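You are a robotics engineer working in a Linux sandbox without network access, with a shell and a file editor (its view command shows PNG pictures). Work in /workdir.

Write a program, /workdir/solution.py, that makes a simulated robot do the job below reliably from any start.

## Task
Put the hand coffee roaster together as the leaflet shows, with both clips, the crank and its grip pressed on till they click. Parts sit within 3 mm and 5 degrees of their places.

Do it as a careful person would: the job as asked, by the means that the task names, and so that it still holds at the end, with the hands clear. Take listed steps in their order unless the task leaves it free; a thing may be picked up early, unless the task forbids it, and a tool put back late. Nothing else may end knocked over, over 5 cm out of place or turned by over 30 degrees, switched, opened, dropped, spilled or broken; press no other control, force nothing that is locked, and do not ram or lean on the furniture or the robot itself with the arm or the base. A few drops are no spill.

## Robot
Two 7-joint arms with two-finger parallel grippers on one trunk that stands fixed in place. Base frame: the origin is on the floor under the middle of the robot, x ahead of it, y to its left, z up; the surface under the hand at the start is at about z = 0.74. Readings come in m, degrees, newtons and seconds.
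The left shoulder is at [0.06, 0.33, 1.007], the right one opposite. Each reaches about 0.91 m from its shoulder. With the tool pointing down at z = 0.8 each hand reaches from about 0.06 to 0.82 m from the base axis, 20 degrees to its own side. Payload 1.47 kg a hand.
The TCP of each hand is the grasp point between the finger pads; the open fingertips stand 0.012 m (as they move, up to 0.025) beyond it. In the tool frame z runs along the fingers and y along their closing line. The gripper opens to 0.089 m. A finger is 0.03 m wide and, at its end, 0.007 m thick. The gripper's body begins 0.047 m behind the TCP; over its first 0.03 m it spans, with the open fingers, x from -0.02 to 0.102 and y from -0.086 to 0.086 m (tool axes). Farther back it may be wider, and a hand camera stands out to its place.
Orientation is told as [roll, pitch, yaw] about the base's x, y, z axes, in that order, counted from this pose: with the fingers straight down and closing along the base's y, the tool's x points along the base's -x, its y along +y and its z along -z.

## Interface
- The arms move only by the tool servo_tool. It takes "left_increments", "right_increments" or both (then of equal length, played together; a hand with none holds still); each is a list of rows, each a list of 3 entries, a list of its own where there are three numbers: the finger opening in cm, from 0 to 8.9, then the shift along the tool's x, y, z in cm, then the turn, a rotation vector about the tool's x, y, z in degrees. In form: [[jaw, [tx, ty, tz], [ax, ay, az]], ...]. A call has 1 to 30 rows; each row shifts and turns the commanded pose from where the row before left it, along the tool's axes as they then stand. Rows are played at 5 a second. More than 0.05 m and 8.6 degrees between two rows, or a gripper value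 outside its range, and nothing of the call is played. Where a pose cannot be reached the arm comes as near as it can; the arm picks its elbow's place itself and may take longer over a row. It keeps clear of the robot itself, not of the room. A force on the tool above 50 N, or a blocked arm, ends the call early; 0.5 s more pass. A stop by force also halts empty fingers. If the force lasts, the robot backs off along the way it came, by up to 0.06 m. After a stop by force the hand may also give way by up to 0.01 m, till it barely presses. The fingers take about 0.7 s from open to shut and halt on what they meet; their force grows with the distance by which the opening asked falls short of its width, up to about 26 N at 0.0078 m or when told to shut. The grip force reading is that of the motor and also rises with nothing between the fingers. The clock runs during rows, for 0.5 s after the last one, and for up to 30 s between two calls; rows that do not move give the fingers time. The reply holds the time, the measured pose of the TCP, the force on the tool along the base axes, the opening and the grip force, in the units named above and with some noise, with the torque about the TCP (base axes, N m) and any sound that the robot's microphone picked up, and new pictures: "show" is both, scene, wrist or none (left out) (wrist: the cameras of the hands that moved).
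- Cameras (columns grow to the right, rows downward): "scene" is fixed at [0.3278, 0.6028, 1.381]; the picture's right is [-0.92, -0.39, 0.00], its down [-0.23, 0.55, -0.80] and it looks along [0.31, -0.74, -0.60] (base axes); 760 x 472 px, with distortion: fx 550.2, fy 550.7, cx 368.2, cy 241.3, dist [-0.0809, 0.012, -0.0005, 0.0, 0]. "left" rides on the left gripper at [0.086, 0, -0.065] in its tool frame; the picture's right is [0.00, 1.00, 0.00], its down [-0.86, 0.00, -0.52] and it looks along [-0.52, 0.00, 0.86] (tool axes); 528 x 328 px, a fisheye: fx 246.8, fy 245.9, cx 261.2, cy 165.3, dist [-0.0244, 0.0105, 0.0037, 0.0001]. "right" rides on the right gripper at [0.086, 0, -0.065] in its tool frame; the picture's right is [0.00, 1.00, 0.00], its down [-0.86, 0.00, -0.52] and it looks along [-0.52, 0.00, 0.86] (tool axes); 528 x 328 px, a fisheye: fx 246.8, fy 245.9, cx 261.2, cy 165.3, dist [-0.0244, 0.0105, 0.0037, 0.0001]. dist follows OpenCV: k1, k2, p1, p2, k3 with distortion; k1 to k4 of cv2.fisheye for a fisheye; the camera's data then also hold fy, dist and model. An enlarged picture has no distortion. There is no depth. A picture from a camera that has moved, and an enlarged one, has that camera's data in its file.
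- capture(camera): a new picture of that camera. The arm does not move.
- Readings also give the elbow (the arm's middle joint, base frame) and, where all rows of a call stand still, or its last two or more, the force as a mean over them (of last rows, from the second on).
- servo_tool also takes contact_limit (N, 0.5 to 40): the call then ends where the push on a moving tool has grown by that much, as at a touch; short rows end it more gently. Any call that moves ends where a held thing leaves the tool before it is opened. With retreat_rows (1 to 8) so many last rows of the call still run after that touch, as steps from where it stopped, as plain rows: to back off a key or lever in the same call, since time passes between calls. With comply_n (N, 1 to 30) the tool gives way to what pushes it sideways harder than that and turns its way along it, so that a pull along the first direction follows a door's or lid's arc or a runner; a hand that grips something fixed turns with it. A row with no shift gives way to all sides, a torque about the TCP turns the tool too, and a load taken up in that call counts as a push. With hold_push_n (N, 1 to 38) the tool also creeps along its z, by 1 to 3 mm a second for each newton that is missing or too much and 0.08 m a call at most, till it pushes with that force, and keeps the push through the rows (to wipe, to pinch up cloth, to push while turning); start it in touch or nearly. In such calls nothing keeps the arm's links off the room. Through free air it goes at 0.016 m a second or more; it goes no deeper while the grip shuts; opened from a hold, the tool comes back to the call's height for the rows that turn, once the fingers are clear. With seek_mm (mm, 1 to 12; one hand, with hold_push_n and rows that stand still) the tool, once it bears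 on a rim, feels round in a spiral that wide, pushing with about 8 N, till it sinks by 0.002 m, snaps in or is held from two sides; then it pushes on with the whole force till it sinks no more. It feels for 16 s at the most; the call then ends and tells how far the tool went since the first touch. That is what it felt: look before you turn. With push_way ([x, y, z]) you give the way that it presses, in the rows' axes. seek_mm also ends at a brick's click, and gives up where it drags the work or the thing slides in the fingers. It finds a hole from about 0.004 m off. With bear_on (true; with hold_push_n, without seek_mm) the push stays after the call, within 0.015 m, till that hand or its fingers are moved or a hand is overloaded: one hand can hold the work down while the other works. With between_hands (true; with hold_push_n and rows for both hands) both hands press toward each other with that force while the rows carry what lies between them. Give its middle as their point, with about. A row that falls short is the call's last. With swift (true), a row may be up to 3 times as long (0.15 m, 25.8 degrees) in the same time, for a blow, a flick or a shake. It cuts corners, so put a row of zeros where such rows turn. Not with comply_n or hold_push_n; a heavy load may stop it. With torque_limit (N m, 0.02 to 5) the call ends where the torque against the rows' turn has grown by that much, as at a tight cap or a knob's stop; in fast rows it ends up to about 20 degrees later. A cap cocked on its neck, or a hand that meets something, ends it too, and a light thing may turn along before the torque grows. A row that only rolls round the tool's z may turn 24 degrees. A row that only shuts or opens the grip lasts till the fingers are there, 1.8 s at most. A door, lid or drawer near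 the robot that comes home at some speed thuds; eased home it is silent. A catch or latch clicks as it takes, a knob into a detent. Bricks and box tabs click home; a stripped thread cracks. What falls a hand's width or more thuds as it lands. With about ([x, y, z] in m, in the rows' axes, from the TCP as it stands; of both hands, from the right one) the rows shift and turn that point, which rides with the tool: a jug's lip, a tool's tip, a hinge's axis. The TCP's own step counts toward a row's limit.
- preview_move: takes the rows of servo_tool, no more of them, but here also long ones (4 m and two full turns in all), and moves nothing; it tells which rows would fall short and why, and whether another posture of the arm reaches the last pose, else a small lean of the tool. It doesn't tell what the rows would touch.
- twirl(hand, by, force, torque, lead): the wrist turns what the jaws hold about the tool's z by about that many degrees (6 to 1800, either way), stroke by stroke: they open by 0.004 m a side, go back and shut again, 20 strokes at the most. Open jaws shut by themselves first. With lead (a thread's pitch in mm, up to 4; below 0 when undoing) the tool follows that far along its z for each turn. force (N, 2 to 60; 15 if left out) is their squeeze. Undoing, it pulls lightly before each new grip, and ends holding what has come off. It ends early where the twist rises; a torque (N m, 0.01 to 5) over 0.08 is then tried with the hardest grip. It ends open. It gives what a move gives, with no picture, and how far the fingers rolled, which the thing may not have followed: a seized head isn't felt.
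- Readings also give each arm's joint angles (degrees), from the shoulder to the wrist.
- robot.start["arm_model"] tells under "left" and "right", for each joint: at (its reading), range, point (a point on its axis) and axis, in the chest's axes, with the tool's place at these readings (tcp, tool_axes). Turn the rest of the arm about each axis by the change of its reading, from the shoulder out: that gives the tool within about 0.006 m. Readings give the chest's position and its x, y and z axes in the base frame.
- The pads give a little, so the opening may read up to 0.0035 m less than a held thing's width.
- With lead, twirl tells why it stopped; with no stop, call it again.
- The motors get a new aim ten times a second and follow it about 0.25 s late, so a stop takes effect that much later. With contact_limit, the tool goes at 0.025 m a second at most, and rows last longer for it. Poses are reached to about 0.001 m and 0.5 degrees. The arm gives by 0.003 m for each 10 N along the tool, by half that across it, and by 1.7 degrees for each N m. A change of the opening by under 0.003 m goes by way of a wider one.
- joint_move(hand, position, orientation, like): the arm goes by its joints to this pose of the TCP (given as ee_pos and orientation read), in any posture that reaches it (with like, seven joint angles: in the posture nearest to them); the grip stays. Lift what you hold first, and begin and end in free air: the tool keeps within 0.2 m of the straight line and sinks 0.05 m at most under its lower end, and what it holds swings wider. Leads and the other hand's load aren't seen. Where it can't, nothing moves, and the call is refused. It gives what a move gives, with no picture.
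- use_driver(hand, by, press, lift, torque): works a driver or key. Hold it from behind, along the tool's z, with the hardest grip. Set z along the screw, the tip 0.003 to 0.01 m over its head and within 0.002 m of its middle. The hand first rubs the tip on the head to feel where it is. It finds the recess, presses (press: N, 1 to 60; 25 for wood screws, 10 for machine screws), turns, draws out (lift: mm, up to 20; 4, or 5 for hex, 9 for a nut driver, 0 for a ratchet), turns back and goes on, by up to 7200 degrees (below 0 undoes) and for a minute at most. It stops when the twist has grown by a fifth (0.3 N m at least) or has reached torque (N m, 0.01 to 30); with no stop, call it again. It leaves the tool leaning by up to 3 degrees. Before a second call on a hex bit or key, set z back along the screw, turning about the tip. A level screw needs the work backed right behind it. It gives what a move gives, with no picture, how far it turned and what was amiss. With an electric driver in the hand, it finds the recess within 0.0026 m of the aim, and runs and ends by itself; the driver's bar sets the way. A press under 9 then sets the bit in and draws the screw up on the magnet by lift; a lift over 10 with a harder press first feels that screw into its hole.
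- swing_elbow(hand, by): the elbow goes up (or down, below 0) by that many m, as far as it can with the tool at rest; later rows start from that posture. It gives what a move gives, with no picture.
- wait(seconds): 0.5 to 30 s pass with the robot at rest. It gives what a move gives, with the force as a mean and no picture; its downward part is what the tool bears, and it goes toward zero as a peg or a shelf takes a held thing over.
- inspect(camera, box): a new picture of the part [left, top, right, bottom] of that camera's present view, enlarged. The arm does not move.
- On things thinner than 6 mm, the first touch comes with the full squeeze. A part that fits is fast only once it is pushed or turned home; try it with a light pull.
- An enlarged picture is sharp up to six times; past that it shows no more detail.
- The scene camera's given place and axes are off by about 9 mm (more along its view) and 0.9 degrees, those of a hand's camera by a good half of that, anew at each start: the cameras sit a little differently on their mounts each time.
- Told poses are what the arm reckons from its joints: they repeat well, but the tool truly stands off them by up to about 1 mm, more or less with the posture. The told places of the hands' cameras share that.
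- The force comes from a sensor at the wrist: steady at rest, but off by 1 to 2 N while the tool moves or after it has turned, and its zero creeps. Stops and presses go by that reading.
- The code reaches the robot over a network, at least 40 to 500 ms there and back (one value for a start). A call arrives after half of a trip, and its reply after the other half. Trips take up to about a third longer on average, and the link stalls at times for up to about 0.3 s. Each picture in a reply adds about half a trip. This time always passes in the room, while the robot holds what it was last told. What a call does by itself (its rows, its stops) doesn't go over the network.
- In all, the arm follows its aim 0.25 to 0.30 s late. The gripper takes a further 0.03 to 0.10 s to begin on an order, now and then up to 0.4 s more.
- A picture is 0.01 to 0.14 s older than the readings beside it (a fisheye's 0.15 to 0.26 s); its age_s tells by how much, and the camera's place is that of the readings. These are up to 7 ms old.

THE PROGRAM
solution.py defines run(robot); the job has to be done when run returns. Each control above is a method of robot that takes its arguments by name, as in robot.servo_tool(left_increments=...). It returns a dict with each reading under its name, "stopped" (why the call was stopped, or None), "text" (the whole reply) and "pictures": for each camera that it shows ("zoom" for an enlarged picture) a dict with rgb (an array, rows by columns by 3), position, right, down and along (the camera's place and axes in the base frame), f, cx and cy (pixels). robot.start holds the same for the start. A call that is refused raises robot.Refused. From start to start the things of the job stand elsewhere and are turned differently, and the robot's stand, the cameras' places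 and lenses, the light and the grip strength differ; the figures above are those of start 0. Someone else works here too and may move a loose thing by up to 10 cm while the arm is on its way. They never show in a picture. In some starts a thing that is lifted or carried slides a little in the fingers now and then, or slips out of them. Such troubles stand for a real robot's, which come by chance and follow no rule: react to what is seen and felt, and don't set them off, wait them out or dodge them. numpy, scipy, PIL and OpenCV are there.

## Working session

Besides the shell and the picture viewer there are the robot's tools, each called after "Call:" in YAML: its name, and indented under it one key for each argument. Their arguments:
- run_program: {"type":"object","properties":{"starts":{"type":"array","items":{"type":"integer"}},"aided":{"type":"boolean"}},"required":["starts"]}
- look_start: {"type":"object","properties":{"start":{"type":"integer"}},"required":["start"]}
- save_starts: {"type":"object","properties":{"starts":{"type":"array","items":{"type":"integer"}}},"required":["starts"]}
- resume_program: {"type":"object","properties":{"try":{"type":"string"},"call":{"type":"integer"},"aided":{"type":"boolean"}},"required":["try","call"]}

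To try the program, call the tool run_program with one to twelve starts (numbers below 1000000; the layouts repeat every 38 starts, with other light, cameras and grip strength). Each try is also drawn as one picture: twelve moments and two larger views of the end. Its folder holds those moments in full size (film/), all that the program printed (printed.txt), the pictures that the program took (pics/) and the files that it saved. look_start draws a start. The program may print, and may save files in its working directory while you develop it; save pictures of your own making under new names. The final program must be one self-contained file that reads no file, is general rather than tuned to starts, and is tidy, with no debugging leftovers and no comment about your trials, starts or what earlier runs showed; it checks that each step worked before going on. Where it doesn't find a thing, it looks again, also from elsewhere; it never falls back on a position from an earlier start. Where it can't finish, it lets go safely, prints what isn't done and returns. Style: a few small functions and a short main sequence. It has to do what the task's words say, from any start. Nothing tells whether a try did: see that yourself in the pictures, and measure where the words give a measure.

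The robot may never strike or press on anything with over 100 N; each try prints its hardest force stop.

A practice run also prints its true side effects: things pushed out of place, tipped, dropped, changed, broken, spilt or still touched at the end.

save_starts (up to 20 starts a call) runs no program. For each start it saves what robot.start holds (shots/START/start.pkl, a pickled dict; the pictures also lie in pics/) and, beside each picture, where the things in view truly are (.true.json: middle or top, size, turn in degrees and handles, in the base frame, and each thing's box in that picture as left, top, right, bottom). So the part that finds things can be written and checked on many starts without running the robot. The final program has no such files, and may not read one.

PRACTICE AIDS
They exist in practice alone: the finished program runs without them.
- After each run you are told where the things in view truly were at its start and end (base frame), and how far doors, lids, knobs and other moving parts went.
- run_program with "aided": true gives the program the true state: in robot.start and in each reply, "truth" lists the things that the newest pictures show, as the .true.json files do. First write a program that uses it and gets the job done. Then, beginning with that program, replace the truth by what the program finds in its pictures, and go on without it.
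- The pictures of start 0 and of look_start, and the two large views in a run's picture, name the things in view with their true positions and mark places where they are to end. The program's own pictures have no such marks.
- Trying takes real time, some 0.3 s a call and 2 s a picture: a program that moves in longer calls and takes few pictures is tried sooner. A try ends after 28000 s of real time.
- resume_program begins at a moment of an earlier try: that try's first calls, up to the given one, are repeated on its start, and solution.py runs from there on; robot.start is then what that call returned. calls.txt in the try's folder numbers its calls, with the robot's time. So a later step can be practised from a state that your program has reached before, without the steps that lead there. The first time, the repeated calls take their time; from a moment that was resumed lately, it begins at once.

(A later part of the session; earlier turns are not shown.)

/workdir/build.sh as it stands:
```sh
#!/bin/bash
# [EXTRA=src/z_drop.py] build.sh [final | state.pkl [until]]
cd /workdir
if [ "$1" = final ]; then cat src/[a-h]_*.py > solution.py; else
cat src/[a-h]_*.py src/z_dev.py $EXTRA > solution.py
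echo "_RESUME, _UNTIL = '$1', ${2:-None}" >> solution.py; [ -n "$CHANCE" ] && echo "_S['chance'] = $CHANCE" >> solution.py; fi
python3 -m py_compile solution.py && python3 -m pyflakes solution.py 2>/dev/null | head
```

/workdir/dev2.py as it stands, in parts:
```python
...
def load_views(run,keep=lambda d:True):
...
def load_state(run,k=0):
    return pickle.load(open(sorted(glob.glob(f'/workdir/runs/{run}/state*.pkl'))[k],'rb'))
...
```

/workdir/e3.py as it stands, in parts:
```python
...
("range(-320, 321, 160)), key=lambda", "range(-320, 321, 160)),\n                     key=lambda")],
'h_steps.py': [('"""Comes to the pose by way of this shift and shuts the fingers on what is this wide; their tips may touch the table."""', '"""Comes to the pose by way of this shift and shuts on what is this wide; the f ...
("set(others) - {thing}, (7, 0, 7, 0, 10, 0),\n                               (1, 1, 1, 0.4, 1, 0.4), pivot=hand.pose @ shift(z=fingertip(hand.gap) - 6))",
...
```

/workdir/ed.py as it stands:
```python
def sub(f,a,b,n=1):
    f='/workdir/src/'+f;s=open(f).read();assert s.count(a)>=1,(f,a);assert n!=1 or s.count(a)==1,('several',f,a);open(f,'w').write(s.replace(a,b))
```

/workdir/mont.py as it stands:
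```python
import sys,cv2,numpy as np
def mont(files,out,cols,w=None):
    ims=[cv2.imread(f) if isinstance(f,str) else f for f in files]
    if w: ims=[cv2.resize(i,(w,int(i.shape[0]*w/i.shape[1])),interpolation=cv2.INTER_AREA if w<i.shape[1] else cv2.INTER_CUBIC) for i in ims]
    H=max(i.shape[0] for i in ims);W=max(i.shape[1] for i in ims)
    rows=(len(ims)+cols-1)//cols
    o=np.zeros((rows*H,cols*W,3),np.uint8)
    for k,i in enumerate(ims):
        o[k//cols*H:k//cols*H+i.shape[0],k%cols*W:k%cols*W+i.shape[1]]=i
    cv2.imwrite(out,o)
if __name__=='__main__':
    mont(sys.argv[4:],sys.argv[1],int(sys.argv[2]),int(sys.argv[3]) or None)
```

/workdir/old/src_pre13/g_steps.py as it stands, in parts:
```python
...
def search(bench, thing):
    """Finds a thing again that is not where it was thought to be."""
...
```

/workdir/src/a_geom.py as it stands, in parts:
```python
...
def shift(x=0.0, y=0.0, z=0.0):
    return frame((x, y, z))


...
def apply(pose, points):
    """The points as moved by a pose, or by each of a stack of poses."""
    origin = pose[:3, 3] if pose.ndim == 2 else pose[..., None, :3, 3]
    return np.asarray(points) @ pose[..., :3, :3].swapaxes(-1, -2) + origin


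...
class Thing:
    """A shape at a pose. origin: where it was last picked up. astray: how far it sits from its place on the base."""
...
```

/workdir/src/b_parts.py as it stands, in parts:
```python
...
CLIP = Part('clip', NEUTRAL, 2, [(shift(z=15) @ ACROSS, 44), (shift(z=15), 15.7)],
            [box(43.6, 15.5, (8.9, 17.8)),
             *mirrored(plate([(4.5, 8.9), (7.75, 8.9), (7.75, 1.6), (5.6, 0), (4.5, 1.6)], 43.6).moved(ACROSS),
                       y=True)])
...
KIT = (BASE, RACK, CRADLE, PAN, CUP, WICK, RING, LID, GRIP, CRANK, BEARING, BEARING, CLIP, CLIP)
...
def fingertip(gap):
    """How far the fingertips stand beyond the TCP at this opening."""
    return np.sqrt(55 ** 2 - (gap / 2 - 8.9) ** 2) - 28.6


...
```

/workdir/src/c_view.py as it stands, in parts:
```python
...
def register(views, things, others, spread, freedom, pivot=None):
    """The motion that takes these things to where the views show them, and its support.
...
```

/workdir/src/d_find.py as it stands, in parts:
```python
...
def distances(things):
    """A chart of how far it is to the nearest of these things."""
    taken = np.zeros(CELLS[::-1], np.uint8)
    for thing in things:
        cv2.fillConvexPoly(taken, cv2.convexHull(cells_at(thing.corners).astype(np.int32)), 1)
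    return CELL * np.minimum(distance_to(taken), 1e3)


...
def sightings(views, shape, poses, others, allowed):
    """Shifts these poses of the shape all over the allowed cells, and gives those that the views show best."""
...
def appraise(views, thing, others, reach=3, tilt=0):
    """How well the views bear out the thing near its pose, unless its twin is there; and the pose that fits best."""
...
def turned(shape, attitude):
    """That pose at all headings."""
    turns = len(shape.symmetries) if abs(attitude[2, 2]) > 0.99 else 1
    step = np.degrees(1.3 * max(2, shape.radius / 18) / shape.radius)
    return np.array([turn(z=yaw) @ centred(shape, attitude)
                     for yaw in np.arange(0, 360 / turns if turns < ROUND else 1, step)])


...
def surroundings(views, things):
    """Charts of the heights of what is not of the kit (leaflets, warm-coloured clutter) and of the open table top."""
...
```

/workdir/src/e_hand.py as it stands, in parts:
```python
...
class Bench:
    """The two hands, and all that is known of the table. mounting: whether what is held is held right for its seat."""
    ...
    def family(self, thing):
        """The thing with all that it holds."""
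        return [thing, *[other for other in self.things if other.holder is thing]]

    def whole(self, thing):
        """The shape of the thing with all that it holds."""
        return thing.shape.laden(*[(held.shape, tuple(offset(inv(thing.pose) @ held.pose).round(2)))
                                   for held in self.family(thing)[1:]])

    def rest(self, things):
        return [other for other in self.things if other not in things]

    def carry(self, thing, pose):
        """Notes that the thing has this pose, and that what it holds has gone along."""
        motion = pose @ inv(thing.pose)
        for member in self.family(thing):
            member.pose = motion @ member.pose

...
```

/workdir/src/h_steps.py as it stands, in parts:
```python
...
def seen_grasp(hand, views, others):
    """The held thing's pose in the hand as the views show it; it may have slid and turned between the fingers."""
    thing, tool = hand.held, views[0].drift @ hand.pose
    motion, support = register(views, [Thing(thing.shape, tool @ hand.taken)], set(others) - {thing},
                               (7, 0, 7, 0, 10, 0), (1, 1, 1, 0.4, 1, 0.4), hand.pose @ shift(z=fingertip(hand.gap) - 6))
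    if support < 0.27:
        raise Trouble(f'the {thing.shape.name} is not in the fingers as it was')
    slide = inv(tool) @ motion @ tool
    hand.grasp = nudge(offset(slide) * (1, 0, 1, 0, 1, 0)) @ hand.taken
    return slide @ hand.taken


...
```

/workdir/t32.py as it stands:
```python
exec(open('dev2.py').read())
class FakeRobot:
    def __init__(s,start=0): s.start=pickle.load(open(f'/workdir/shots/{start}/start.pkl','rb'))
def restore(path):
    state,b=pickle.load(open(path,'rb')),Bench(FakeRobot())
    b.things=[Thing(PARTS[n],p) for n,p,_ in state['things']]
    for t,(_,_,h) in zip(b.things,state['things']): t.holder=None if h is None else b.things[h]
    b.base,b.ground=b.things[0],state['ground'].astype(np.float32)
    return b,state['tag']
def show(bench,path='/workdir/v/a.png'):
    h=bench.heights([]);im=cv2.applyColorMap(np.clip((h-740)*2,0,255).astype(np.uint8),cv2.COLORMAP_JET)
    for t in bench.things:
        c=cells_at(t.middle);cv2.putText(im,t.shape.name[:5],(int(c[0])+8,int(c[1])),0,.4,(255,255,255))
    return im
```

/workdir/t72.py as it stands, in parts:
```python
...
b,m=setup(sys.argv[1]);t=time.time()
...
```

```bash
cd /workdir && cat > e4.py <<'EOF'
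from ed import sub
sub('h_steps.py', '''    motion, support = register(views, [Thing(thing.shape, tool @ hand.taken)], set(others) - {thing},
                               (7, 0, 7, 0, 10, 0), (1, 1, 1, 0.4, 1, 0.4), hand.pose @ shift(z=fingertip(hand.gap) - 6))
''', '''    pivot = hand.pose @ shift(z=fingertip(hand.gap) - 6)
    motion, support = register(views, [Thing(thing.shape, tool @ hand.taken)], set(others) - {thing},
                               (7, 0, 7, 0, 10, 0), (1, 1, 1, 0.4, 1, 0.4), pivot)
''')
EOF
python3 e4.py; ./build.sh final; python3 lint.py; diff <(cat old/src_020/[a-h]_*.py) <(cat src/[a-h]_*.py) | grep -v '^---' | cut -c1-150 | head -330; cat t72.py
```

```text
unused imports []
attrs never read set()
88a89,93
> def swing_between(a, b):
>     """The rotation vector that takes direction a to direction b."""
>     return unit(np.cross(a, b)) * angle(a, b)
> 
> 
192c197,198
<         self.props = self.corners[np.unique((self.corners @ np.array(list(product((-1, -0.4, 0.4, 1), repeat=3))).T).argmax(0))]
>         ways = np.array(list(product((-1, -0.4, 0.4, 1), repeat=3)))
>         self.props = self.corners[np.unique((self.corners @ ways.T).argmax(0))]
312c318,319
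<               [box(104, 3, (0, 51.6)), *[disc(5.8, -1.5, 1.5).moved(shift(x, 0, 25.8) @ ENDWISE) for x in range(-40, 41, 16)]],
>               [box(104, 3, (0, 51.6)),
>                *[disc(5.8, -1.5, 1.5).moved(shift(x, 0, 25.8) @ ENDWISE) for x in range(-40, 41, 16)]],
324c331,332
<              *mirrored(plate([(4.5, 8.9), (7.75, 8.9), (7.75, 1.6), (5.6, 0), (4.5, 1.6)], 43.6).moved(ACROSS), y=True)])
>              *mirrored(plate([(4.5, 8.9), (7.75, 8.9), (7.75, 1.6), (5.6, 0), (4.5, 1.6)], 43.6).moved(ACROSS),
>                        y=True)])
467c475,476
<     return np.dstack([cv2.transform(slopes[a] * slopes[b], np.full((1, 3), 1 / 3)) for a, b in ((0, 0), (0, 1), (1, 1))])
>     return np.dstack([cv2.transform(slopes[a] * slopes[b], np.full((1, 3), 1 / 3))
>                       for a, b in ((0, 0), (0, 1), (1, 1))])
524c533,534
<         traces = (view.trace(apply(some, points[k]), tangents[k] @ some[:, :3, :3].swapaxes(1, 2)) for some in batches(trials, 200))
>         traces = (view.trace(apply(some, points[k]), tangents[k] @ some[:, :3, :3].swapaxes(1, 2))
>                   for some in batches(trials, 200))
549c559
<     """How well the view bears out the thing, by its outline, by the lack of other edges and by its colour; and a weight."""
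>     """How well the view bears out the thing, by its outline, the lack of other edges and its colour; and a weight."""
557c567,568
<     drawn[tuple(pixels.round().astype(int).T[::-1])] = 1
>     cells = tuple(pixels.round().astype(int).T[::-1])
>     drawn[cells] = 1
564,565c575,579
<         colour = np.interp(np.median(own) - np.median(around), (low - 0.6 * abs(low), low, high, high + 0.1), (0, 1, 1, 0))
<     return nearest_edges(view, pixels, normals, 1.2)[1].mean() * np.sqrt(explained) * colour, len(pixels)
>         warmer = np.median(own) - np.median(around)
>         colour = np.interp(warmer, (low - 0.6 * abs(low), low, high, high + 0.1), (0, 1, 1, 0))
>     merits, rim = nearest_edges(view, pixels, normals, 1.2)[1], inside[cells] < 0.7
>     outline = min(merits.mean(), 1.1 * merits[rim].mean()) if rim.sum() > 30 else merits.mean()
>     return outline * np.sqrt(explained) * colour, len(pixels)
595c609,610
<     return cv2.warpPerspective(image, lens @ table, CELLS, flags=cv2.INTER_LINEAR | cv2.WARP_INVERSE_MAP, borderMode=border)
>     return cv2.warpPerspective(image, lens @ table, CELLS, flags=cv2.INTER_LINEAR | cv2.WARP_INVERSE_MAP,
>                                borderMode=border)
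599c614
<     """For each of several directions: the edges beside this colour, as bytes about 128; zero for what is out of sight."""
>     """For several directions: the edges beside this colour, as bytes about 128; zero for what is out of sight."""
608c623,624
<     return np.array([(127 * (chart - 0.7 * cv2.blur(chart, (int(6 * blur),) * 2)) + 128.5) * shown for chart in charts], np.uint8)
>     return np.array([(127 * (chart - 0.7 * cv2.blur(chart, (int(6 * blur),) * 2)) + 128.5) * shown
>                      for chart in charts], np.uint8)
612c628
<     """For each pose at each place on this grid, and each quarter of its outline: the edges there, and the share in sight."""
>     """For each pose at each place on this grid, and each quarter of its outline: its edges and its share in sight."""
622,623c638,639
<     i, j = [np.clip(((points[..., k, None] + grid - eye[k]) * gain + eye[k] - CORNER[k]) / CELL + 0.5, 0, CELLS[k] - 1).astype(int)
<             for k, grid in enumerate((xs, ys))]
>     spots = [(points[..., k, None] + grid - eye[k]) * gain + eye[k] - CORNER[k] for k, grid in enumerate((xs, ys))]
>     i, j = [np.clip(spot / CELL + 0.5, 0, count - 1).astype(int) for spot, count in zip(spots, CELLS)]
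649c665
<     """How well the views bear out the thing within reach of its pose, and the pose that fits them best."""
>     """How well the views bear out the thing near its pose, unless its twin is there; and the pose that fits best."""
652a669,670
>     if any(other.shape is thing.shape and norm(other.middle - thing.middle) < 5 for other in others):
>         return 0, thing.pose
665c683,684
<         if (planes @ (*foot, 1)).max() < 0.01 and all(angle(part.symmetries[:, :3, :3] @ normal, face).min() > 10 for face in faces):
>         is_new = all(angle(part.symmetries[:, :3, :3] @ normal, face).min() > 10 for face in faces)
>         if is_new and (planes @ (*foot, 1)).max() < 0.01:
679c698,699
<     return np.array([turn(z=yaw) @ centred(shape, attitude) for yaw in np.arange(0, 360 / turns if turns < ROUND else 1, step)])
>     return np.array([turn(z=yaw) @ centred(shape, attitude)
>                      for yaw in np.arange(0, 360 / turns if turns < ROUND else 1, step)])
697,698c717,720
<     slopes = np.tanh(100 * np.nan_to_num(np.gradient(cv2.GaussianBlur(np.clip(warmth, level, level + 0.4), (0, 0), 1.5))))
<     rim = np.array([(0, y, 0, 0, 1) for y in range(0, 420, 5)] + [(x, y, 0, 1 - y / 210, 0) for x in range(0, 60, 3) for y in (0, 420)])
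>     smooth = cv2.GaussianBlur(np.clip(warmth, level, level + 0.4), (0, 0), 1.5)
>     slopes = np.tanh(100 * np.nan_to_num(np.gradient(smooth)))
>     rim = np.array([(0, y, 0, 0, 1) for y in range(0, 420, 5)]
>                    + [(x, y, 0, 1 - y / 210, 0) for x in range(0, 60, 3) for y in (0, 420)])
752c774
<     """For each of several directions: an image of the edges beside this colour that the known things do not account for."""
>     """For several directions: an image of the edges beside this colour that the known things do not account for."""
764c786,787
<     return np.array([cv2.GaussianBlur(image, (0, 0), blur) - 0.7 * cv2.blur(image, (int(6 * blur + 8),) * 2) for image in images])
>     return np.array([cv2.GaussianBlur(image, (0, 0), blur) - 0.7 * cv2.blur(image, (int(6 * blur + 8),) * 2)
>                      for image in images])
772c795,796
<     sketches = np.array([shape.sketch(c // 121 - 5, c // 11 % 11 - 5, c % 11 - 5)[:, ::2] for c in codes.tolist()], np.float32)
>     sketches = np.array([shape.sketch(c // 121 - 5, c // 11 % 11 - 5, c % 11 - 5)[:, ::2]
>                          for c in codes.tolist()], np.float32)
794c818,819
<     edges, floors = [new_edges(view, shape.colour, others) for view in views], (-widened(-heights, 4) - 1.5, widened(heights, 3) - 1.5)
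>     edges = [new_edges(view, shape.colour, others) for view in views]
>     floors = -widened(-heights, 4) - 1.5, widened(heights, 3) - 1.5
804c829,830
<     for grain, count, fresh in ((0.12, 1500, 20000), (0.08, 1000, 20000), (0.055, 500, 10000), (0.035, 250, 0), (0.02, 120, 0)):
>     for grain, count, fresh in ((0.12, 1500, 20000), (0.08, 1000, 20000), (0.055, 500, 10000),
>                                 (0.035, 250, 0), (0.02, 120, 0)):
808c834,835
<             scores = np.concatenate([sum(fitness(shape, some, *seen) for seen in zip(views, images)) for some in batches(poses, 2000)])
>             scores = np.concatenate([sum(fitness(shape, some, *seen) for seen in zip(views, images))
>                                      for some in batches(poses, 2000)])
810c837,838
<             scores *= value_under(middles, allowed) / (1 + (norm((middles - centre)[:, :2], axis=1) / (3.5 * spread)) ** 2)
>             remoteness = norm((middles - centre)[:, :2], axis=1) / (3.5 * spread)
>             scores *= value_under(middles, allowed) / (1 + remoteness ** 2)
816c844,845
<             steps = rng.normal(size=(len(parents), 6)) * rng.uniform(0.2, 1.5, (len(parents), 1)) * grain * np.repeat((size, 80), 3)
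>             strides = rng.uniform(0.2, 1.5, (len(parents), 1)) * grain * np.repeat((size, 80), 3)
>             steps = rng.normal(size=strides.shape) * strides
836,837c865,868
<     found = [appraise(views, Thing(shape, pose), others, 2, 5) for pose in distinct(shape, poses, 0.3 * shape.radius)[:10]]
<     found += [(1.15 * score, pose) for score, pose in (appraise(views, Thing(shape, guess), others, 5) for guess in guesses)]
>     found = [appraise(views, Thing(shape, pose), others, 2, 5)
>              for pose in distinct(shape, poses, 0.3 * shape.radius)[:10]]
>     guessed = [appraise(views, Thing(shape, guess), others, 5) for guess in guesses]
>     found += [(1.15 * score, pose) for score, pose in guessed]
872c903
<         """Whether a rolling joint is near its end, or the wrist has flipped over."""
>         """Whether a rolling joint is near its end, the wrist has flipped over, or the arm lies on its side."""
874c905
<         return np.abs(joints[:5:2]).max() > 155 or joints[5] < 0
>         return np.abs(joints[:5:2]).max() > 155 or joints[5] < 0 or abs(joints[2]) > 85 and self.pose[2, 2] > -0.7
998c1029,1030
<                 (left, near), (right, far) = [cells_at(f(apply(thing.pose, solid.corners), 0)) for f in (np.min, np.max)]
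>                 corners = cells_at(apply(thing.pose, solid.corners))
>                 (left, near), (right, far) = corners.min(0), corners.max(0)
1000,1001c1032,1033
<                 starts = apply(inv(thing.pose), np.c_[XS[cells].ravel(), YS[cells].ravel(), np.full(XS[cells].size, 2e3)])
<                 tops = 2e3 - solid.first_hit(starts, -thing.pose[2:3, :3])
>                 starts = np.c_[XS[cells].ravel(), YS[cells].ravel(), np.full(XS[cells].size, 2e3)]
>                 tops = 2e3 - solid.first_hit(apply(inv(thing.pose), starts), -thing.pose[2:3, :3])
1010,1012c1042,1044
< def route(bench, hand, goal):
<     """Poses on the way to the goal, raised over all that stands in between; the last joint keeps off its stop."""
<     start, held = hand.pose, [hand.held] if hand.held else []
> def sweep(hand, goal, droop):
>     """Poses on the straight way to the goal, with the fingers drooping midway; the last joint keeps off its stop."""
>     start, poses = hand.pose, []
1014,1017c1046,1057
<     swing = unit(np.cross(start[:3, 2], goal[:3, 2])) * angle(start[:3, 2], goal[:3, 2])
<     count = int(max(norm(way) / 36, np.hypot(norm(swing), spins[1] - spins[0]) / 7)) + 2
<     poses = np.array([hand.spun(shift(*start[:3, 3] + s * way) @ turn(*s * swing) @ frame(axes=start[:3, :3]),
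<                                 spins[0] + s * (spins[1] - spins[0])) for s in np.linspace(0, 1, count)])
>     swing = swing_between(start[:3, 2], goal[:3, 2])
>     for s in np.linspace(0, 1, int(max(norm(way) / 36, np.hypot(norm(swing), spins[1] - spins[0]) / 7)) + 2):
>         axis = unit(apply(turn(*s * swing), start[:3, 2]) - (0, 0, droop * np.sin(np.pi * s)))
>         pose = shift(*start[:3, 3] + s * way) @ turn(*swing_between(start[:3, 2], axis)) @ frame(axes=start[:3, :3])
>         poses.append(hand.spun(pose, spins[0] + s * (spins[1] - spins[0])))
>     return np.array(poses)
> 
> 
> def route(bench, hand, goal):
>     """Poses on the way to the goal that keep the wrist bent, raised over all that stands in between."""
>     held, sweeps = [hand.held] if hand.held else [], [sweep(hand, goal, droop) for droop in (0, 0.5, 2)]
>     poses = max(sweeps, key=lambda poses: min(round(hand.posture(poses)[1].min()), 20))
1027a1068
>     start = hand.pose
1029a1071,1072
>             if hand.cramped and hand.misses(goal) > 4:
>                 hand.move(*route(bench, hand, start), pace=48)
1073c1116
<     """For those of these eyes that the hand's camera can get to: the handiest pose with the target in view, and its cost."""
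>     """For those eyes that the hand's camera can get to: the handiest pose with the target in view, and its cost."""
1112c1155
<     """Which hand takes a part, the hand's pose there, the part's pose in the hand, its width there, and where it goes."""
>     """Which hand takes a part, the hand's pose there, the part's pose and width in the hand, and where it goes."""
1141c1184
<     """Charts of the heights of all else, widened by several margins; beside a fallen thing the fingers may feel for the table."""
>     """Charts of the heights of all else, widened by several margins; by a fallen thing the table may be touched."""
1149c1192
<     """What the nearness of other things costs these points of a hand at each pose; infinite where they would touch one."""
>     """What the nearness of other things costs these points of a hand at each pose; infinite where they touch one."""
1157c1200
<     """The hand's poses on the part at this pose, by symmetry and grasp, and what it costs to get to each from the hover."""
>     """The hand's poses on the part at this pose, by symmetry and grasp, and the cost of coming from the hover."""
1172c1215,1216
<     costs += leverage / 20 + abs(hand.posture(ends)[2] - hand.posture(hand.pose)[2]) / 300 + doubt * np.random.random(costs.shape)
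>     costs += leverage / 20 + abs(hand.posture(ends)[2] - hand.posture(hand.pose)[2]) / 300
>     costs += doubt * np.random.random(costs.shape)
1177c1221
<     """For each grasp: the part's pose in the hand that takes it to the target most handily after these picks, and the cost."""
>     """For each grasp: the part's handiest pose in the hand for the target after these picks, and the cost."""
1199c1243,1245
<     return KDTree(gripper(width, min(width + SPRING, WIDE)))
>     """Points that fill the room which a hand needs to hold this width and to let go."""
>     points = np.concatenate([gripper(width, min(width + extra, WIDE)) for extra in (-7, 0, 9, SPRING)])
>     return KDTree(np.unique(points, axis=0))
1215c1261,1262
<     poses, costs = shift(450, 0, 1000) @ nudges(np.c_[np.zeros((3000, 3)), Rotation.random(3000).as_rotvec(degrees=True)]), 0
>     turns = Rotation.random(3000).as_rotvec(degrees=True)
>     poses, costs = shift(450, 0, 1000) @ nudges(np.c_[np.zeros_like(turns), turns]), 0
1224c1271
<     """How one hand can pick the thing up and pass it to one of these, which takes it to the target: two plans, or None."""
>     """Two plans, or None: one hand picks the thing up and passes it to one of these, which takes it to the target."""
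1252,1253c1299,1301
<     """A way to set the thing down in the open, as upright as can be and with a way onward; it may have to topple into place."""
<     zones = [np.array([shift(x, side * y) for x, y in product(range(360, 621, 20), range(0, 261, 20))]) for side in (-1, 1)]
>     """A way to set the thing down in the open, as upright as can be and with a way onward; it may have to topple."""
>     zones = [np.array([shift(x, side * y) for x, y in product(range(360, 621, 20), range(0, 261, 20))])
>              for side in (-1, 1)]
1259c1307,1308
<                 spots.append(zone[np.argmax(np.minimum(room, 60) - norm(zone[:, :2, 3] - (470, 0), axis=1) / 8)] @ turn(z=yaw))
>                 merits = np.minimum(room, 60) - norm(zone[:, :2, 3] - (470, 0), axis=1) / 8
>                 spots.append(zone[merits.argmax()] @ turn(z=yaw))
1263c1312,1313
<             leans = [centred(thing.shape, turn(*way) @ attitude) for way in {(lean, 0), (-lean, 0), (0, lean), (0, -lean)}]
>             leans = [centred(thing.shape, turn(*way) @ attitude)
>                      for way in {(lean, 0), (-lean, 0), (0, lean), (0, -lean)}]
1273c1323,1324
<     tips = thing.middle + ways * (((thing.corners - thing.middle) @ ways.T).min(0)[:, None] - 22) + aside * np.cross(ways, (0, 0, 1))
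>     behind = ((thing.corners - thing.middle) @ ways.T).min(0)[:, None] - 22
>     tips = thing.middle + behind * ways + aside * np.cross(ways, (0, 0, 1))
1281c1332,1333
<     costs += np.where(lift < 1, lift / 5, np.inf) - np.minimum(open_spots(bench, thing, nudges(np.c_[48 * ways, 0 * ways]) @ thing.pose), 40) / 4
>     room = open_spots(bench, thing, nudges(np.c_[48 * ways, 0 * ways]) @ thing.pose)
>     costs += np.where(lift < 1, lift / 5, np.inf) - np.minimum(room, 40) / 4
1295c1347
<     """The support, the camera's correction and the matched points for a fit to the fingers that begins at this depth."""
>     """The support, the camera's correction and the matched points of a fit to the fingers, begun at this depth."""
1330c1382,1383
<         for seen, pose in ((hand.matches, np.eye(4)), (matches, base.pose @ shift(*x[6:9]) @ turn(z=x[9]) @ inv(base.pose))):
>         base_motion = base.pose @ shift(*x[6:9]) @ turn(z=x[9]) @ inv(base.pose)
>         for seen, pose in ((hand.matches, np.eye(4)), (matches, base_motion)):
1379,1380c1432,1433
<         rivals, found = [Thing(shape, pose) for score, pose in found[:4] if score > max(0.8 * found[0][0], FAINT)], []
<         while rivals:
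>         rivals, found = [Thing(shape, pose) for score, pose in found[:5] if score > max(0.65 * found[0][0], FAINT)], []
>         while rivals and all(score < LIKELY for score, _ in found):
1417c1470,1471
<     score, pose = appraise([view], Thing(bench.whole(root), root.pose), bench.rest(bench.family(root)), 3 if just_located is root else 8)
>     reach = 3 if just_located is root else 8
>     score, pose = appraise([view], Thing(bench.whole(root), root.pose), bench.rest(bench.family(root)), reach)
1435c1489
<     """The score and pose with which close views show the thing in any attitude, at the likeliest places of these views."""
>     """The score and pose with which close views show the thing in any attitude, at the likeliest places in sight."""
1444c1498,1499
<             found.append(recognise(close, shape, others, hunt(close, shape, others, heights, bench.table, place, 10), near))
>             hunted = hunt(close, shape, others, heights, bench.table, place, 10)
>             found.append(recognise(close, shape, others, hunted, near))
1452c1507,1508
<     centres = sorted(product((390, 540, 690), range(-320, 321, 160)), key=lambda centre: norm(thing.middle[:2] - centre))
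>     centres = sorted(product((390, 540, 690), range(-320, 321, 160)),
>                      key=lambda centre: norm(thing.middle[:2] - centre))
1454c1510
<         centre, least = np.r_[centre, TABLE + 20], max(GOOD - 0.02 * tries, 0.25)
>         centre, least = np.r_[centre, TABLE + 20], np.interp(tries, (0, 6, 15), (GOOD, 0.24, FAINT))
1470c1526
<     """Comes to the pose by way of this shift and shuts the fingers on what is this wide; their tips may touch the table."""
>     """Comes to the pose by way of this shift and shuts on what is this wide; the fingertips may touch the table."""
1540,1541c1596,1598
<     motion, support = register(views, [Thing(thing.shape, tool @ hand.taken)], set(others) - {thing}, (7, 0, 7, 0, 10, 0),
<                                (1, 1, 1, 0.4, 1, 0.4), pivot=hand.pose @ shift(z=fingertip(hand.gap) - 6))
>     pivot = hand.pose @ shift(z=fingertip(hand.gap) - 6)
>     motion, support = register(views, [Thing(thing.shape, tool @ hand.taken)], set(others) - {thing},
>                                (7, 0, 7, 0, 10, 0), (1, 1, 1, 0.4, 1, 0.4), pivot)
1687c1744
<     """Gets the thing into a hand so that it can go into its seat; it may first have to be passed on, laid otherwise or pushed clear."""
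>     """Gets the thing into a hand, fit for its seat; it may first be passed on, laid otherwise or pushed clear."""
1729c1786,1787
<         return doubt + 0.2 / norm(np.cross(unit(eye - point), unit(own - point))) + post[1] / 100 + norm(eye - point) / 1500
>         parallax = norm(np.cross(unit(eye - point), unit(own - point)))
>         return doubt + 0.2 / parallax + post[1] / 100 + norm(eye - point) / 1500
1893c1951,1952
<         motion, _ = register(views, [thing], bench.things, np.r_[6 * ways, 0, 0, 0], np.r_[0.5 + 1.5 * ways, 0, 0, 0], middle)
>         spread, freedom = np.r_[6 * ways, 0, 0, 0], np.r_[0.5 + 1.5 * ways, 0, 0, 0]
>         motion, _ = register(views, [thing], bench.things, spread, freedom, middle)
1955c2014
<     """Works on the first step that is not done, till none is left or one has failed ten times."""
>     """Works on the first step that is not done, till none is left or one has failed too often."""
1961c2020
<             if step.tries >= 9 or isinstance(trouble, Lost):
>             if step.tries >= 13 or isinstance(trouble, Lost):
# mock: every part first lies in a random attitude
exec(open('mock.py').read().split("if __name__")[0])
for f in ('hand_over','shove','set_down'):
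    def w(*a,f=f,g=globals()[f]): print('[',f,end=' ] ',flush=True);return g(*a)
    globals()[f]=w
b,m=setup(sys.argv[1]);t=time.time()
allsteps=b.steps
for k,step in list(enumerate(allsteps))[1:]:
    th=step.thing;b.steps=allsteps[:k+1]
    if step.part is not DRUM:
        A=attitudes(th.shape);a=random.choice(A[1:]);th.holder=None
        while True:
            th.pose=shift(random.uniform(380,700),random.uniform(-300,300))@turn(z=random.random()*360)@centred(th.shape,a)
            if open_spots(b,th,th.pose[None])[0]>1: break
        print(step.part.name,th.middle.round(),a[2,:3].round(1),end=' ')
    try: assemble(b)
    except Trouble: break
    print(m.n,'%.0f'%(time.time()-t),flush=True)
```

```bash
cd /workdir && export OMP_NUM_THREADS=1 OPENBLAS_NUM_THREADS=1; (timeout 300 python3 -u mock.py 0 011_start14 020_start28 > c0.txt 2>&1 & timeout 300 python3 -u t72.py > c1.txt 2>&1; wait); tail -22 c0.txt | cut -c1-170; echo; tail -22 c1.txt | cut -c1-170
```

```text
[hold right 15.9 [ 7. -1. 82. -1. 10. 15.] ]
[hold left 15.9 [ 2. -4. 82.  0. 10. -0.] ]
[hold left 56 [-20.  -0. 118.  -0.  -0.  -0.] ]
[hold left 56 [-20.  -0. 118.  -0.  -0.  -0.] ]
[hold right 56 [  2.  -0. 108.  -0.  -0.  -0.] ]
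[hold right 56 [ -2.  -0. 114.  -0.  -0.  -0.] ]
[hold right 56 [  -2.   -0.  118.   -0.   -0. -180.] ]
[hold left 56 [-20.   0. 118.  -0.  -0.  -0.] ]
done 418 34 [0, 1, 1, 1, 1, 1, 1, 1, 1, 1, 1, 1, 1, 1, 1, 1, 1]

[hold left 56 [-20.   0. 118.   0.  -0.   0.] ]
[hold right 56 [  1.   0. 108.   0.  -0.   0.] ]
[hold right 56 [ -2.   0. 118.   0.  -0.   0.] ]
done 352 24 [0, 1, 1, 1, 1, 1, 1, 1, 1, 1, 1, 1, 1, 1, 1, 1, 1]


Traceback (most recent call last):
  File "/workdir/t72.py", line 6, in <module>
    b,m=setup(sys.argv[1]);t=time.time()
              ~~~~~~~~^^^
IndexError: list index out of range
```

```bash
cd /workdir && cat > t88.py <<'EOF'
import sys,re
exec(open('dev2.py').read())
for run in sys.argv[1:]:
    st=load_state(run)
    stock=[(m[1],np.array(m[2].split(),float)) for l in open(f'runs/{run}/log.txt') if (m:=re.search(r'stock (.*?) \[(.*?)\]',l)) and 'APP' not in l]
    views=load_views(run,lambda d:d['who']=='overlook' and d['n']<40)
    class R: start={}
    b=Bench(R);b.ground,b.table=surroundings(views,[])
    out=[]
    for part in KIT:
        thing=Thing(part,np.eye(4));b.things+=[thing,*[Thing(h,p,thing) for h,p in part.load]]
        shape,others=b.whole(thing),b.rest(b.family(thing))
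        sighted=sightings(views,shape,turned(shape,np.eye(4)),others,b.table&(distances(others)>6))
        found=sorted((appraise(views,Thing(shape,p),others) for p in sighted[:int(1+200/shape.radius)]),key=first,reverse=True)
        b.carry(thing,found[0][1])
        mark=lambda p:'T' if any(n==part.name and norm(apply(p,part.middle)[:2]-a[:2])<12 for n,a in stock) else 'f'
        out.append(part.name[:6]+' '+','.join('%.2f%s'%(s,mark(p)) for s,p in found[:3])+(str(found[0][1][:2,3].round()) if part is CLIP else ''))
    print(run,' | '.join(out),flush=True)
EOF
export OMP_NUM_THREADS=1 OPENBLAS_NUM_THREADS=1; (timeout 340 python3 -u t88.py 020_start23 020_start29 020_start25 020_start21 020_start24 > c0.txt 2>&1 & (timeout 150 python3 -u t72.py 020_start28 > c1.txt 2>&1; timeout 180 python3 -u t88.py 020_start20 020_start22 020_start30 >> c1.txt 2>&1); wait); cat c0.txt; echo; cat c1.txt | cut -c1-420
```

```text
020_start23 base 0.48T,0.19f,0.15f | rack 0.44T,0.25f | cradle 0.32T,0.25f,0.20f | chaff  0.46T,0.17f,0.14f | burner 0.60T,0.21f,0.17f | wick 0.62T,0.36f,0.27f | flame  0.49T,0.29f,0.25f | snuffe 0.57T,0.36f,0.36f | grip 0.54T,0.38f,0.35f | crank 0.51T,0.33f,0.29f | bearin 0.43T,0.30T,0.24f | bearin 0.30T,0.24f,0.20f | clip 0.42T,0.39T,0.39T[669.  -6.] | clip 0.39T,0.39T,0.33f[659. 320.]
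020_start29 base 0.55T,0.18f,0.10f | rack 0.48T,0.13f | cradle 0.48T,0.19f,0.18f | chaff  0.51T,0.20f,0.17f | burner 0.41T,0.41T,0.18f | wick 0.63T,0.37f,0.33f | flame  0.49T,0.25f,0.14f | snuffe 0.61T,0.37f,0.36f | grip 0.55T,0.39f,0.32f | crank 0.41T,0.33f,0.31f | bearin 0.42T,0.41T,0.29f | bearin 0.41T,0.29f,0.29f | clip 0.52T,0.32f,0.30T[ 445. -196.] | clip 0.32f,0.30T,0.28f[709. 432.]
020_start25 base 0.49T,0.20f,0.10f | rack 0.49T,0.26f | cradle 0.51T,0.22f,0.20f | chaff  0.53T,0.19f,0.17f | burner 0.66T,0.66T,0.23f | wick 0.74T,0.39f,0.33f | flame  0.51T,0.25f,0.12f | snuffe 0.63T,0.34f,0.32f | grip 0.51T,0.37f,0.35f | crank 0.50T,0.21f,0.19f | bearin 0.51T,0.46T,0.27f | bearin 0.46T,0.27f,0.25f | clip 0.43T,0.43T,0.43T[ 403. -218.] | clip 0.43T,0.29f,0.19f[ 431. -323.]
020_start21 base 0.53T,0.16f,0.11f | rack 0.50T,0.27f | cradle 0.40T,0.19f,0.17f | chaff  0.42T,0.19f,0.15f | burner 0.62T,0.21f,0.18f | wick 0.53T,0.34f,0.33f | flame  0.47T,0.33f,0.31f | snuffe 0.56T,0.36f,0.36f | grip 0.50T,0.37f,0.36f | crank 0.36T,0.24f,0.20f | bearin 0.43T,0.40T,0.33T | bearin 0.40T,0.33T,0.28f | clip 0.50T,0.40T,0.37f[ 567. -263.] | clip 0.40T,0.37f,0.24f[724. -92.]

chaff pan [ 551. -286.  751.] [-0.  0. -1.] [ hand_over ] 26 2
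burner cup [ 635. -283.  762.] [1.  0.1 0. ] 42 4
wick [642. -54. 757.] [0.9 0.1 0.4] 58 6
flame ring [ 401. -103.  747.] [-0.  0. -1.] [ hand_over ] 84 10
snuffer lid [586. 127. 755.] [-0.1 -0.9  0.5] 99 11
stand [ 635. -124.  772.] [ 1.   0.  -0.2] 116 13
stand [ 613. -155.  796.] [-0.  0. -1.] [ hand_over ] 142 15
wind shield [ 413. -101.  792.] [1. 0. 0.] [ hand_over ] 169 17
wind shield [400. -62. 742.] [-0. -1.  0.] [ hand_over ] 194 18
bearing block [ 665. -149.  747.] [0. 1. 0.] [ set_down ] 228 31
bearing block [393. 234. 747.] [0. 1. 0.] [ set_down ] [ set_down ] 285 52
300 57
clip [ 397. -197.  762.] [1. 0. 0.] [ set_down ] [ hand_over ] 364 68
clip [496. 253. 748.] [0. 1. 0.] [ set_down ] 399 76
crank [ 483. -170.  766.] [-1.   0.  -0.2] [hold left 56 [-20.   0. 118.   0.  -0.   0.] ]
[hold left 56 [-20.   0. 118.   0.  -0.   0.] ]
457 79
grip [430. -99. 758.] [-0.  0. -1.] [ hand_over ] [hold left 56 [-20.   0. 118.   0.  -0.   0.] ]
[hold left 56 [  -2.   -0.  108.   -0.   -0. -180.] ]
[hold right 56 [  2.   0. 108.   0.  -0.   0.] ]
[hold left 56 [  -1.    0.  114.   -0.   -0. -180.] ]
544 90
020_start20 base 0.54T,0.25f,0.20f | rack 0.49T,0.03f | cradle 0.39T,0.21f,0.18f | chaff  0.39T,0.25T,0.17f | burner 0.61T,0.61T,0.25f | wick 0.64T,0.33f,0.30f | flame  0.36T,0.25f,0.21T | snuffe 0.47T,0.46T,0.39f | grip 0.51T,0.31f,0.31f | crank 0.50T,0.31T,0.28f | bearin 0.45T,0.45T,0.42T | bearin 0.42T,0.42T,0.28f | clip 0.39T,0.39T,0.38T[ 413. -123.] | clip 0.38T,0.25f,0.00f[545. -51.]
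020_start22 base 0.51T,0.22f,0.13f | rack 0.53T,0.29f | cradle 0.45T,0.20f,0.19f | chaff  0.38T,0.18f,0.18f | burner 0.57T,0.25f,0.23f | wick 0.62T,0.38f,0.34f | flame  0.45T,0.27f,0.25T | snuffe 0.41T,0.40f,0.38f | grip 0.58T,0.36f,0.33f | crank 0.43T,0.31f,0.00f | bearin 0.47T,0.39T,0.35T | bearin 0.39T,0.30f,0.29f | clip 0.42T,0.41T,0.26f[457. -28.] | clip 0.41T,0.27f,0.26f[ 700. -240.]
```

View /workdir/runs/020_start31/film.png

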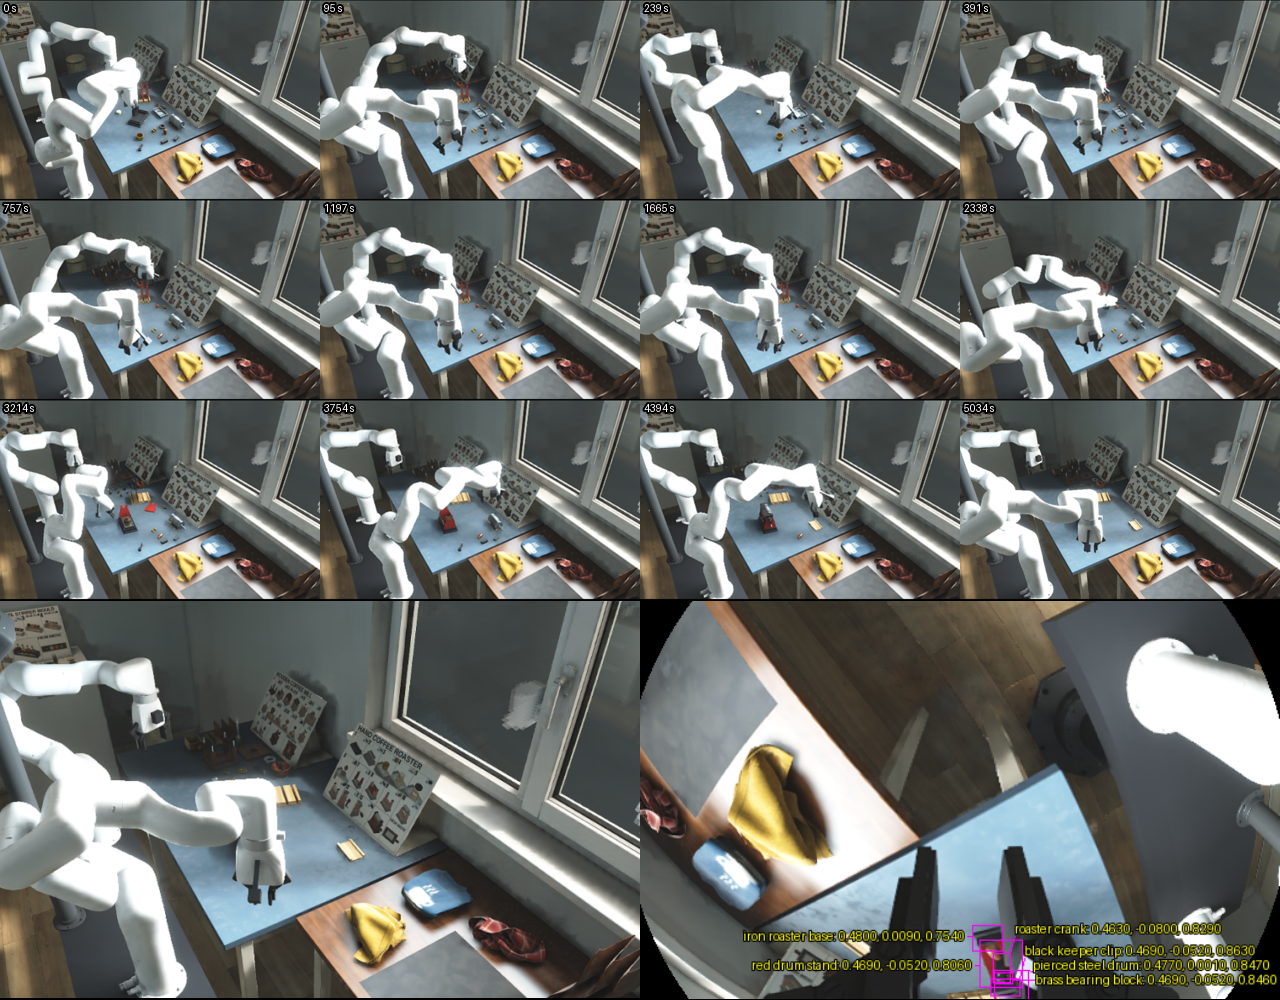

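```bash
cd /workdir && grep -n "def find" -A45 src/g_look.py | head -120; wc -l solution.py
```

```text
87:def find(bench, thing, views, poses):
88-    """The score and pose with which the views show the thing standing on the table, looking closer if in doubt."""
89-    shape, others = bench.whole(thing), bench.rest(bench.family(thing))
90-    sighted = sightings(views, shape, poses, others, bench.table & (distances(others) > 6))
91-    found = sorted((appraise(views, Thing(shape, pose), others) for pose in sighted[:int(1 + 200 / shape.radius)]),
92-                   key=first, reverse=True)
93-    if found and found[0][0] < SURE:
94-        rivals, found = [Thing(shape, pose) for score, pose in found[:5] if score > max(0.65 * found[0][0], FAINT)], []
95-        while rivals and all(score < LIKELY for score, _ in found):
96-            point = rivals[0].middle
97-            close = look_around(bench, point, shape.radius + 35)
98-            found += [appraise(close, rival, others) for rival in rivals if norm(rival.middle - point) < 20]
99-            rivals = [rival for rival in rivals if norm(rival.middle - point) >= 20]
100-    return max(found, key=first, default=(0, None))
101-
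102-
103-def take_stock(bench):
104-    """Finds all parts of the kit, looking again from other sides while one is missing."""
105-    views, missing = [], list(KIT)
106-    for spin, least in ((160, GOOD), (90, 0.3), (-90, FAINT)):
107-        views += survey(bench, spin)
108-        bench.ground, bench.table = surroundings(views, bench.things)
109-        for part in list(missing):
110-            thing, known = Thing(part, np.eye(4)), bench.things
111-            bench.things = [*known, thing, *[Thing(held, pose, thing) for held, pose in part.load]]
112-            score, pose = find(bench, thing, views, turned(bench.whole(thing), np.eye(4)))
113-            if score > least:
114-                bench.carry(thing, pose)
115-                missing.remove(part)
116-            else:
117-                bench.things = known
118-        if not missing:
119-            break
120-    else:
121-        raise Trouble('not found: ' + ', '.join(part.name for part in missing))
122-    bench.base, drum = bench.one(BASE), bench.one(DRUM)
123-    bench.ground, bench.table = surroundings(views, bench.things)
124-    views = look_around(bench, drum.middle, 110)
125-    drum.pose = appraise(views, drum, bench.things, 8)[1]
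126-    drum.pose = max((drum.pose, drum.pose @ turn(z=180)), key=lambda pose: has_shaft(views, pose))
127-
128-
129-def confirm(bench, view, thing):
130-    """Corrects the pose of a thing that is to be picked up, and of its holder, from a close view."""
131-    root, just_located = thing.holder or thing, bench.located
132-    reach = 3 if just_located is root else 8
--
141:def find_again(bench, thing, views):
142-    """The score and pose with which the views show a thing that still stands upright."""
143-    shape = bench.whole(thing)
144-    found = appraise(views, Thing(shape, thing.pose), bench.rest(bench.family(thing)), 8)
145-    poses = turned(shape, np.eye(4))
146-    poses = poses[poses[:, :3, 0] @ thing.pose[:3, 0] > 0] if thing is bench.base else poses
147-    return found if found[0] > LIKELY else max(found, find(bench, thing, views, poses), key=first)
148-
149-
150:def find_fallen(bench, thing, views, centre, guesses):
151-    """The score and pose with which close views show the thing in any attitude, at the likeliest places in sight."""
152-    shape, others, heights, found = thing.shape, bench.rest([thing]), bench.heights([thing]), [(0, None)]
153-    guessed = [appraise(views, Thing(shape, guess), others, 8) for guess in guesses]
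154-    poses = [*[pose for score, pose in sorted(guessed, key=first, reverse=True) if score > GOOD],
155-             *hunt(views, shape, others, heights, bench.table, centre, 70)]
156-    places = apply(np.array(poses), shape.middle[None])[:, 0]
157-    for place in places[~np.tril(cdist(places, places) < 15 + shape.radius / 3, -1).any(1)][:3]:
158-        if max(found, key=first)[0] < LIKELY and (close := look_around(bench, place, shape.radius + 35)):
159-            near = [pose for _, pose in guessed if norm(apply(pose, shape.middle) - place) < 25]
160-            hunted = hunt(close, shape, others, heights, bench.table, place, 10)
161-            found.append(recognise(close, shape, others, hunted, near))
162-    return max(found, key=first)
163-
164-
165-def locate(bench, thing, guesses=()):
166-    """Finds a thing again that has been moved or has fallen: round where it was, and then ever farther off."""
167-    can_fall = thing.shape.pinches and thing is not bench.base
168-    guesses, found = [guess for guess in (thing.pose, thing.origin, *guesses) if guess is not None], [(0, None)]
169-    centres = sorted(product((390, 540, 690), range(-320, 321, 160)),
170-                     key=lambda centre: norm(thing.middle[:2] - centre))
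171-    for tries, centre in enumerate([thing.middle[:2], *centres]):
172-        centre, least = np.r_[centre, TABLE + 20], np.interp(tries, (0, 6, 15), (GOOD, 0.24, FAINT))
173-        views = look_around(bench, centre, 150)
174-        if views and (thing.origin is None or not can_fall):
175-            found.append(find_again(bench, thing, views))
176-        if views and can_fall and max(found, key=first)[0] < LIKELY:
177-            found.append(find_fallen(bench, thing, views, centre, guesses))
178-        score, pose = max(found, key=first)
179-        if score > least:
180-            bench.located = thing
181-            return bench.carry(thing, pose)
182-    raise Lost(f'the {thing.shape.name} is lost')
2041 solution.py
```

```bash
cd /workdir && python3 - <<'E'
from ed import sub
sub('g_look.py', "for score, pose in found[:5] if score", "for score, pose in found if score")
E
./build.sh final && python3 lint.py; export OMP_NUM_THREADS=1 OPENBLAS_NUM_THREADS=1; python3 -c "import solution; print('ok')"; mkdir -p old/src_021 && cp src/*.py old/src_021/ && cp solution.py old/solution_021.py; grep -n "^SURE\|^LIKELY\|LIKELY =\|FAINT" solution.py | head -5
```

```text
unused imports []
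attrs never read set()
ok
1343:SURE, LIKELY, GOOD, FAINT = 0.52, 0.42, 0.36, 0.2
1432:        rivals, found = [Thing(shape, pose) for score, pose in found if score > max(0.65 * found[0][0], FAINT)], []
1444:    for spin, least in ((160, GOOD), (90, 0.3), (-90, FAINT)):
1473:    if score > FAINT:
1510:        centre, least = np.r_[centre, TABLE + 20], np.interp(tries, (0, 6, 15), (GOOD, 0.24, FAINT))
```

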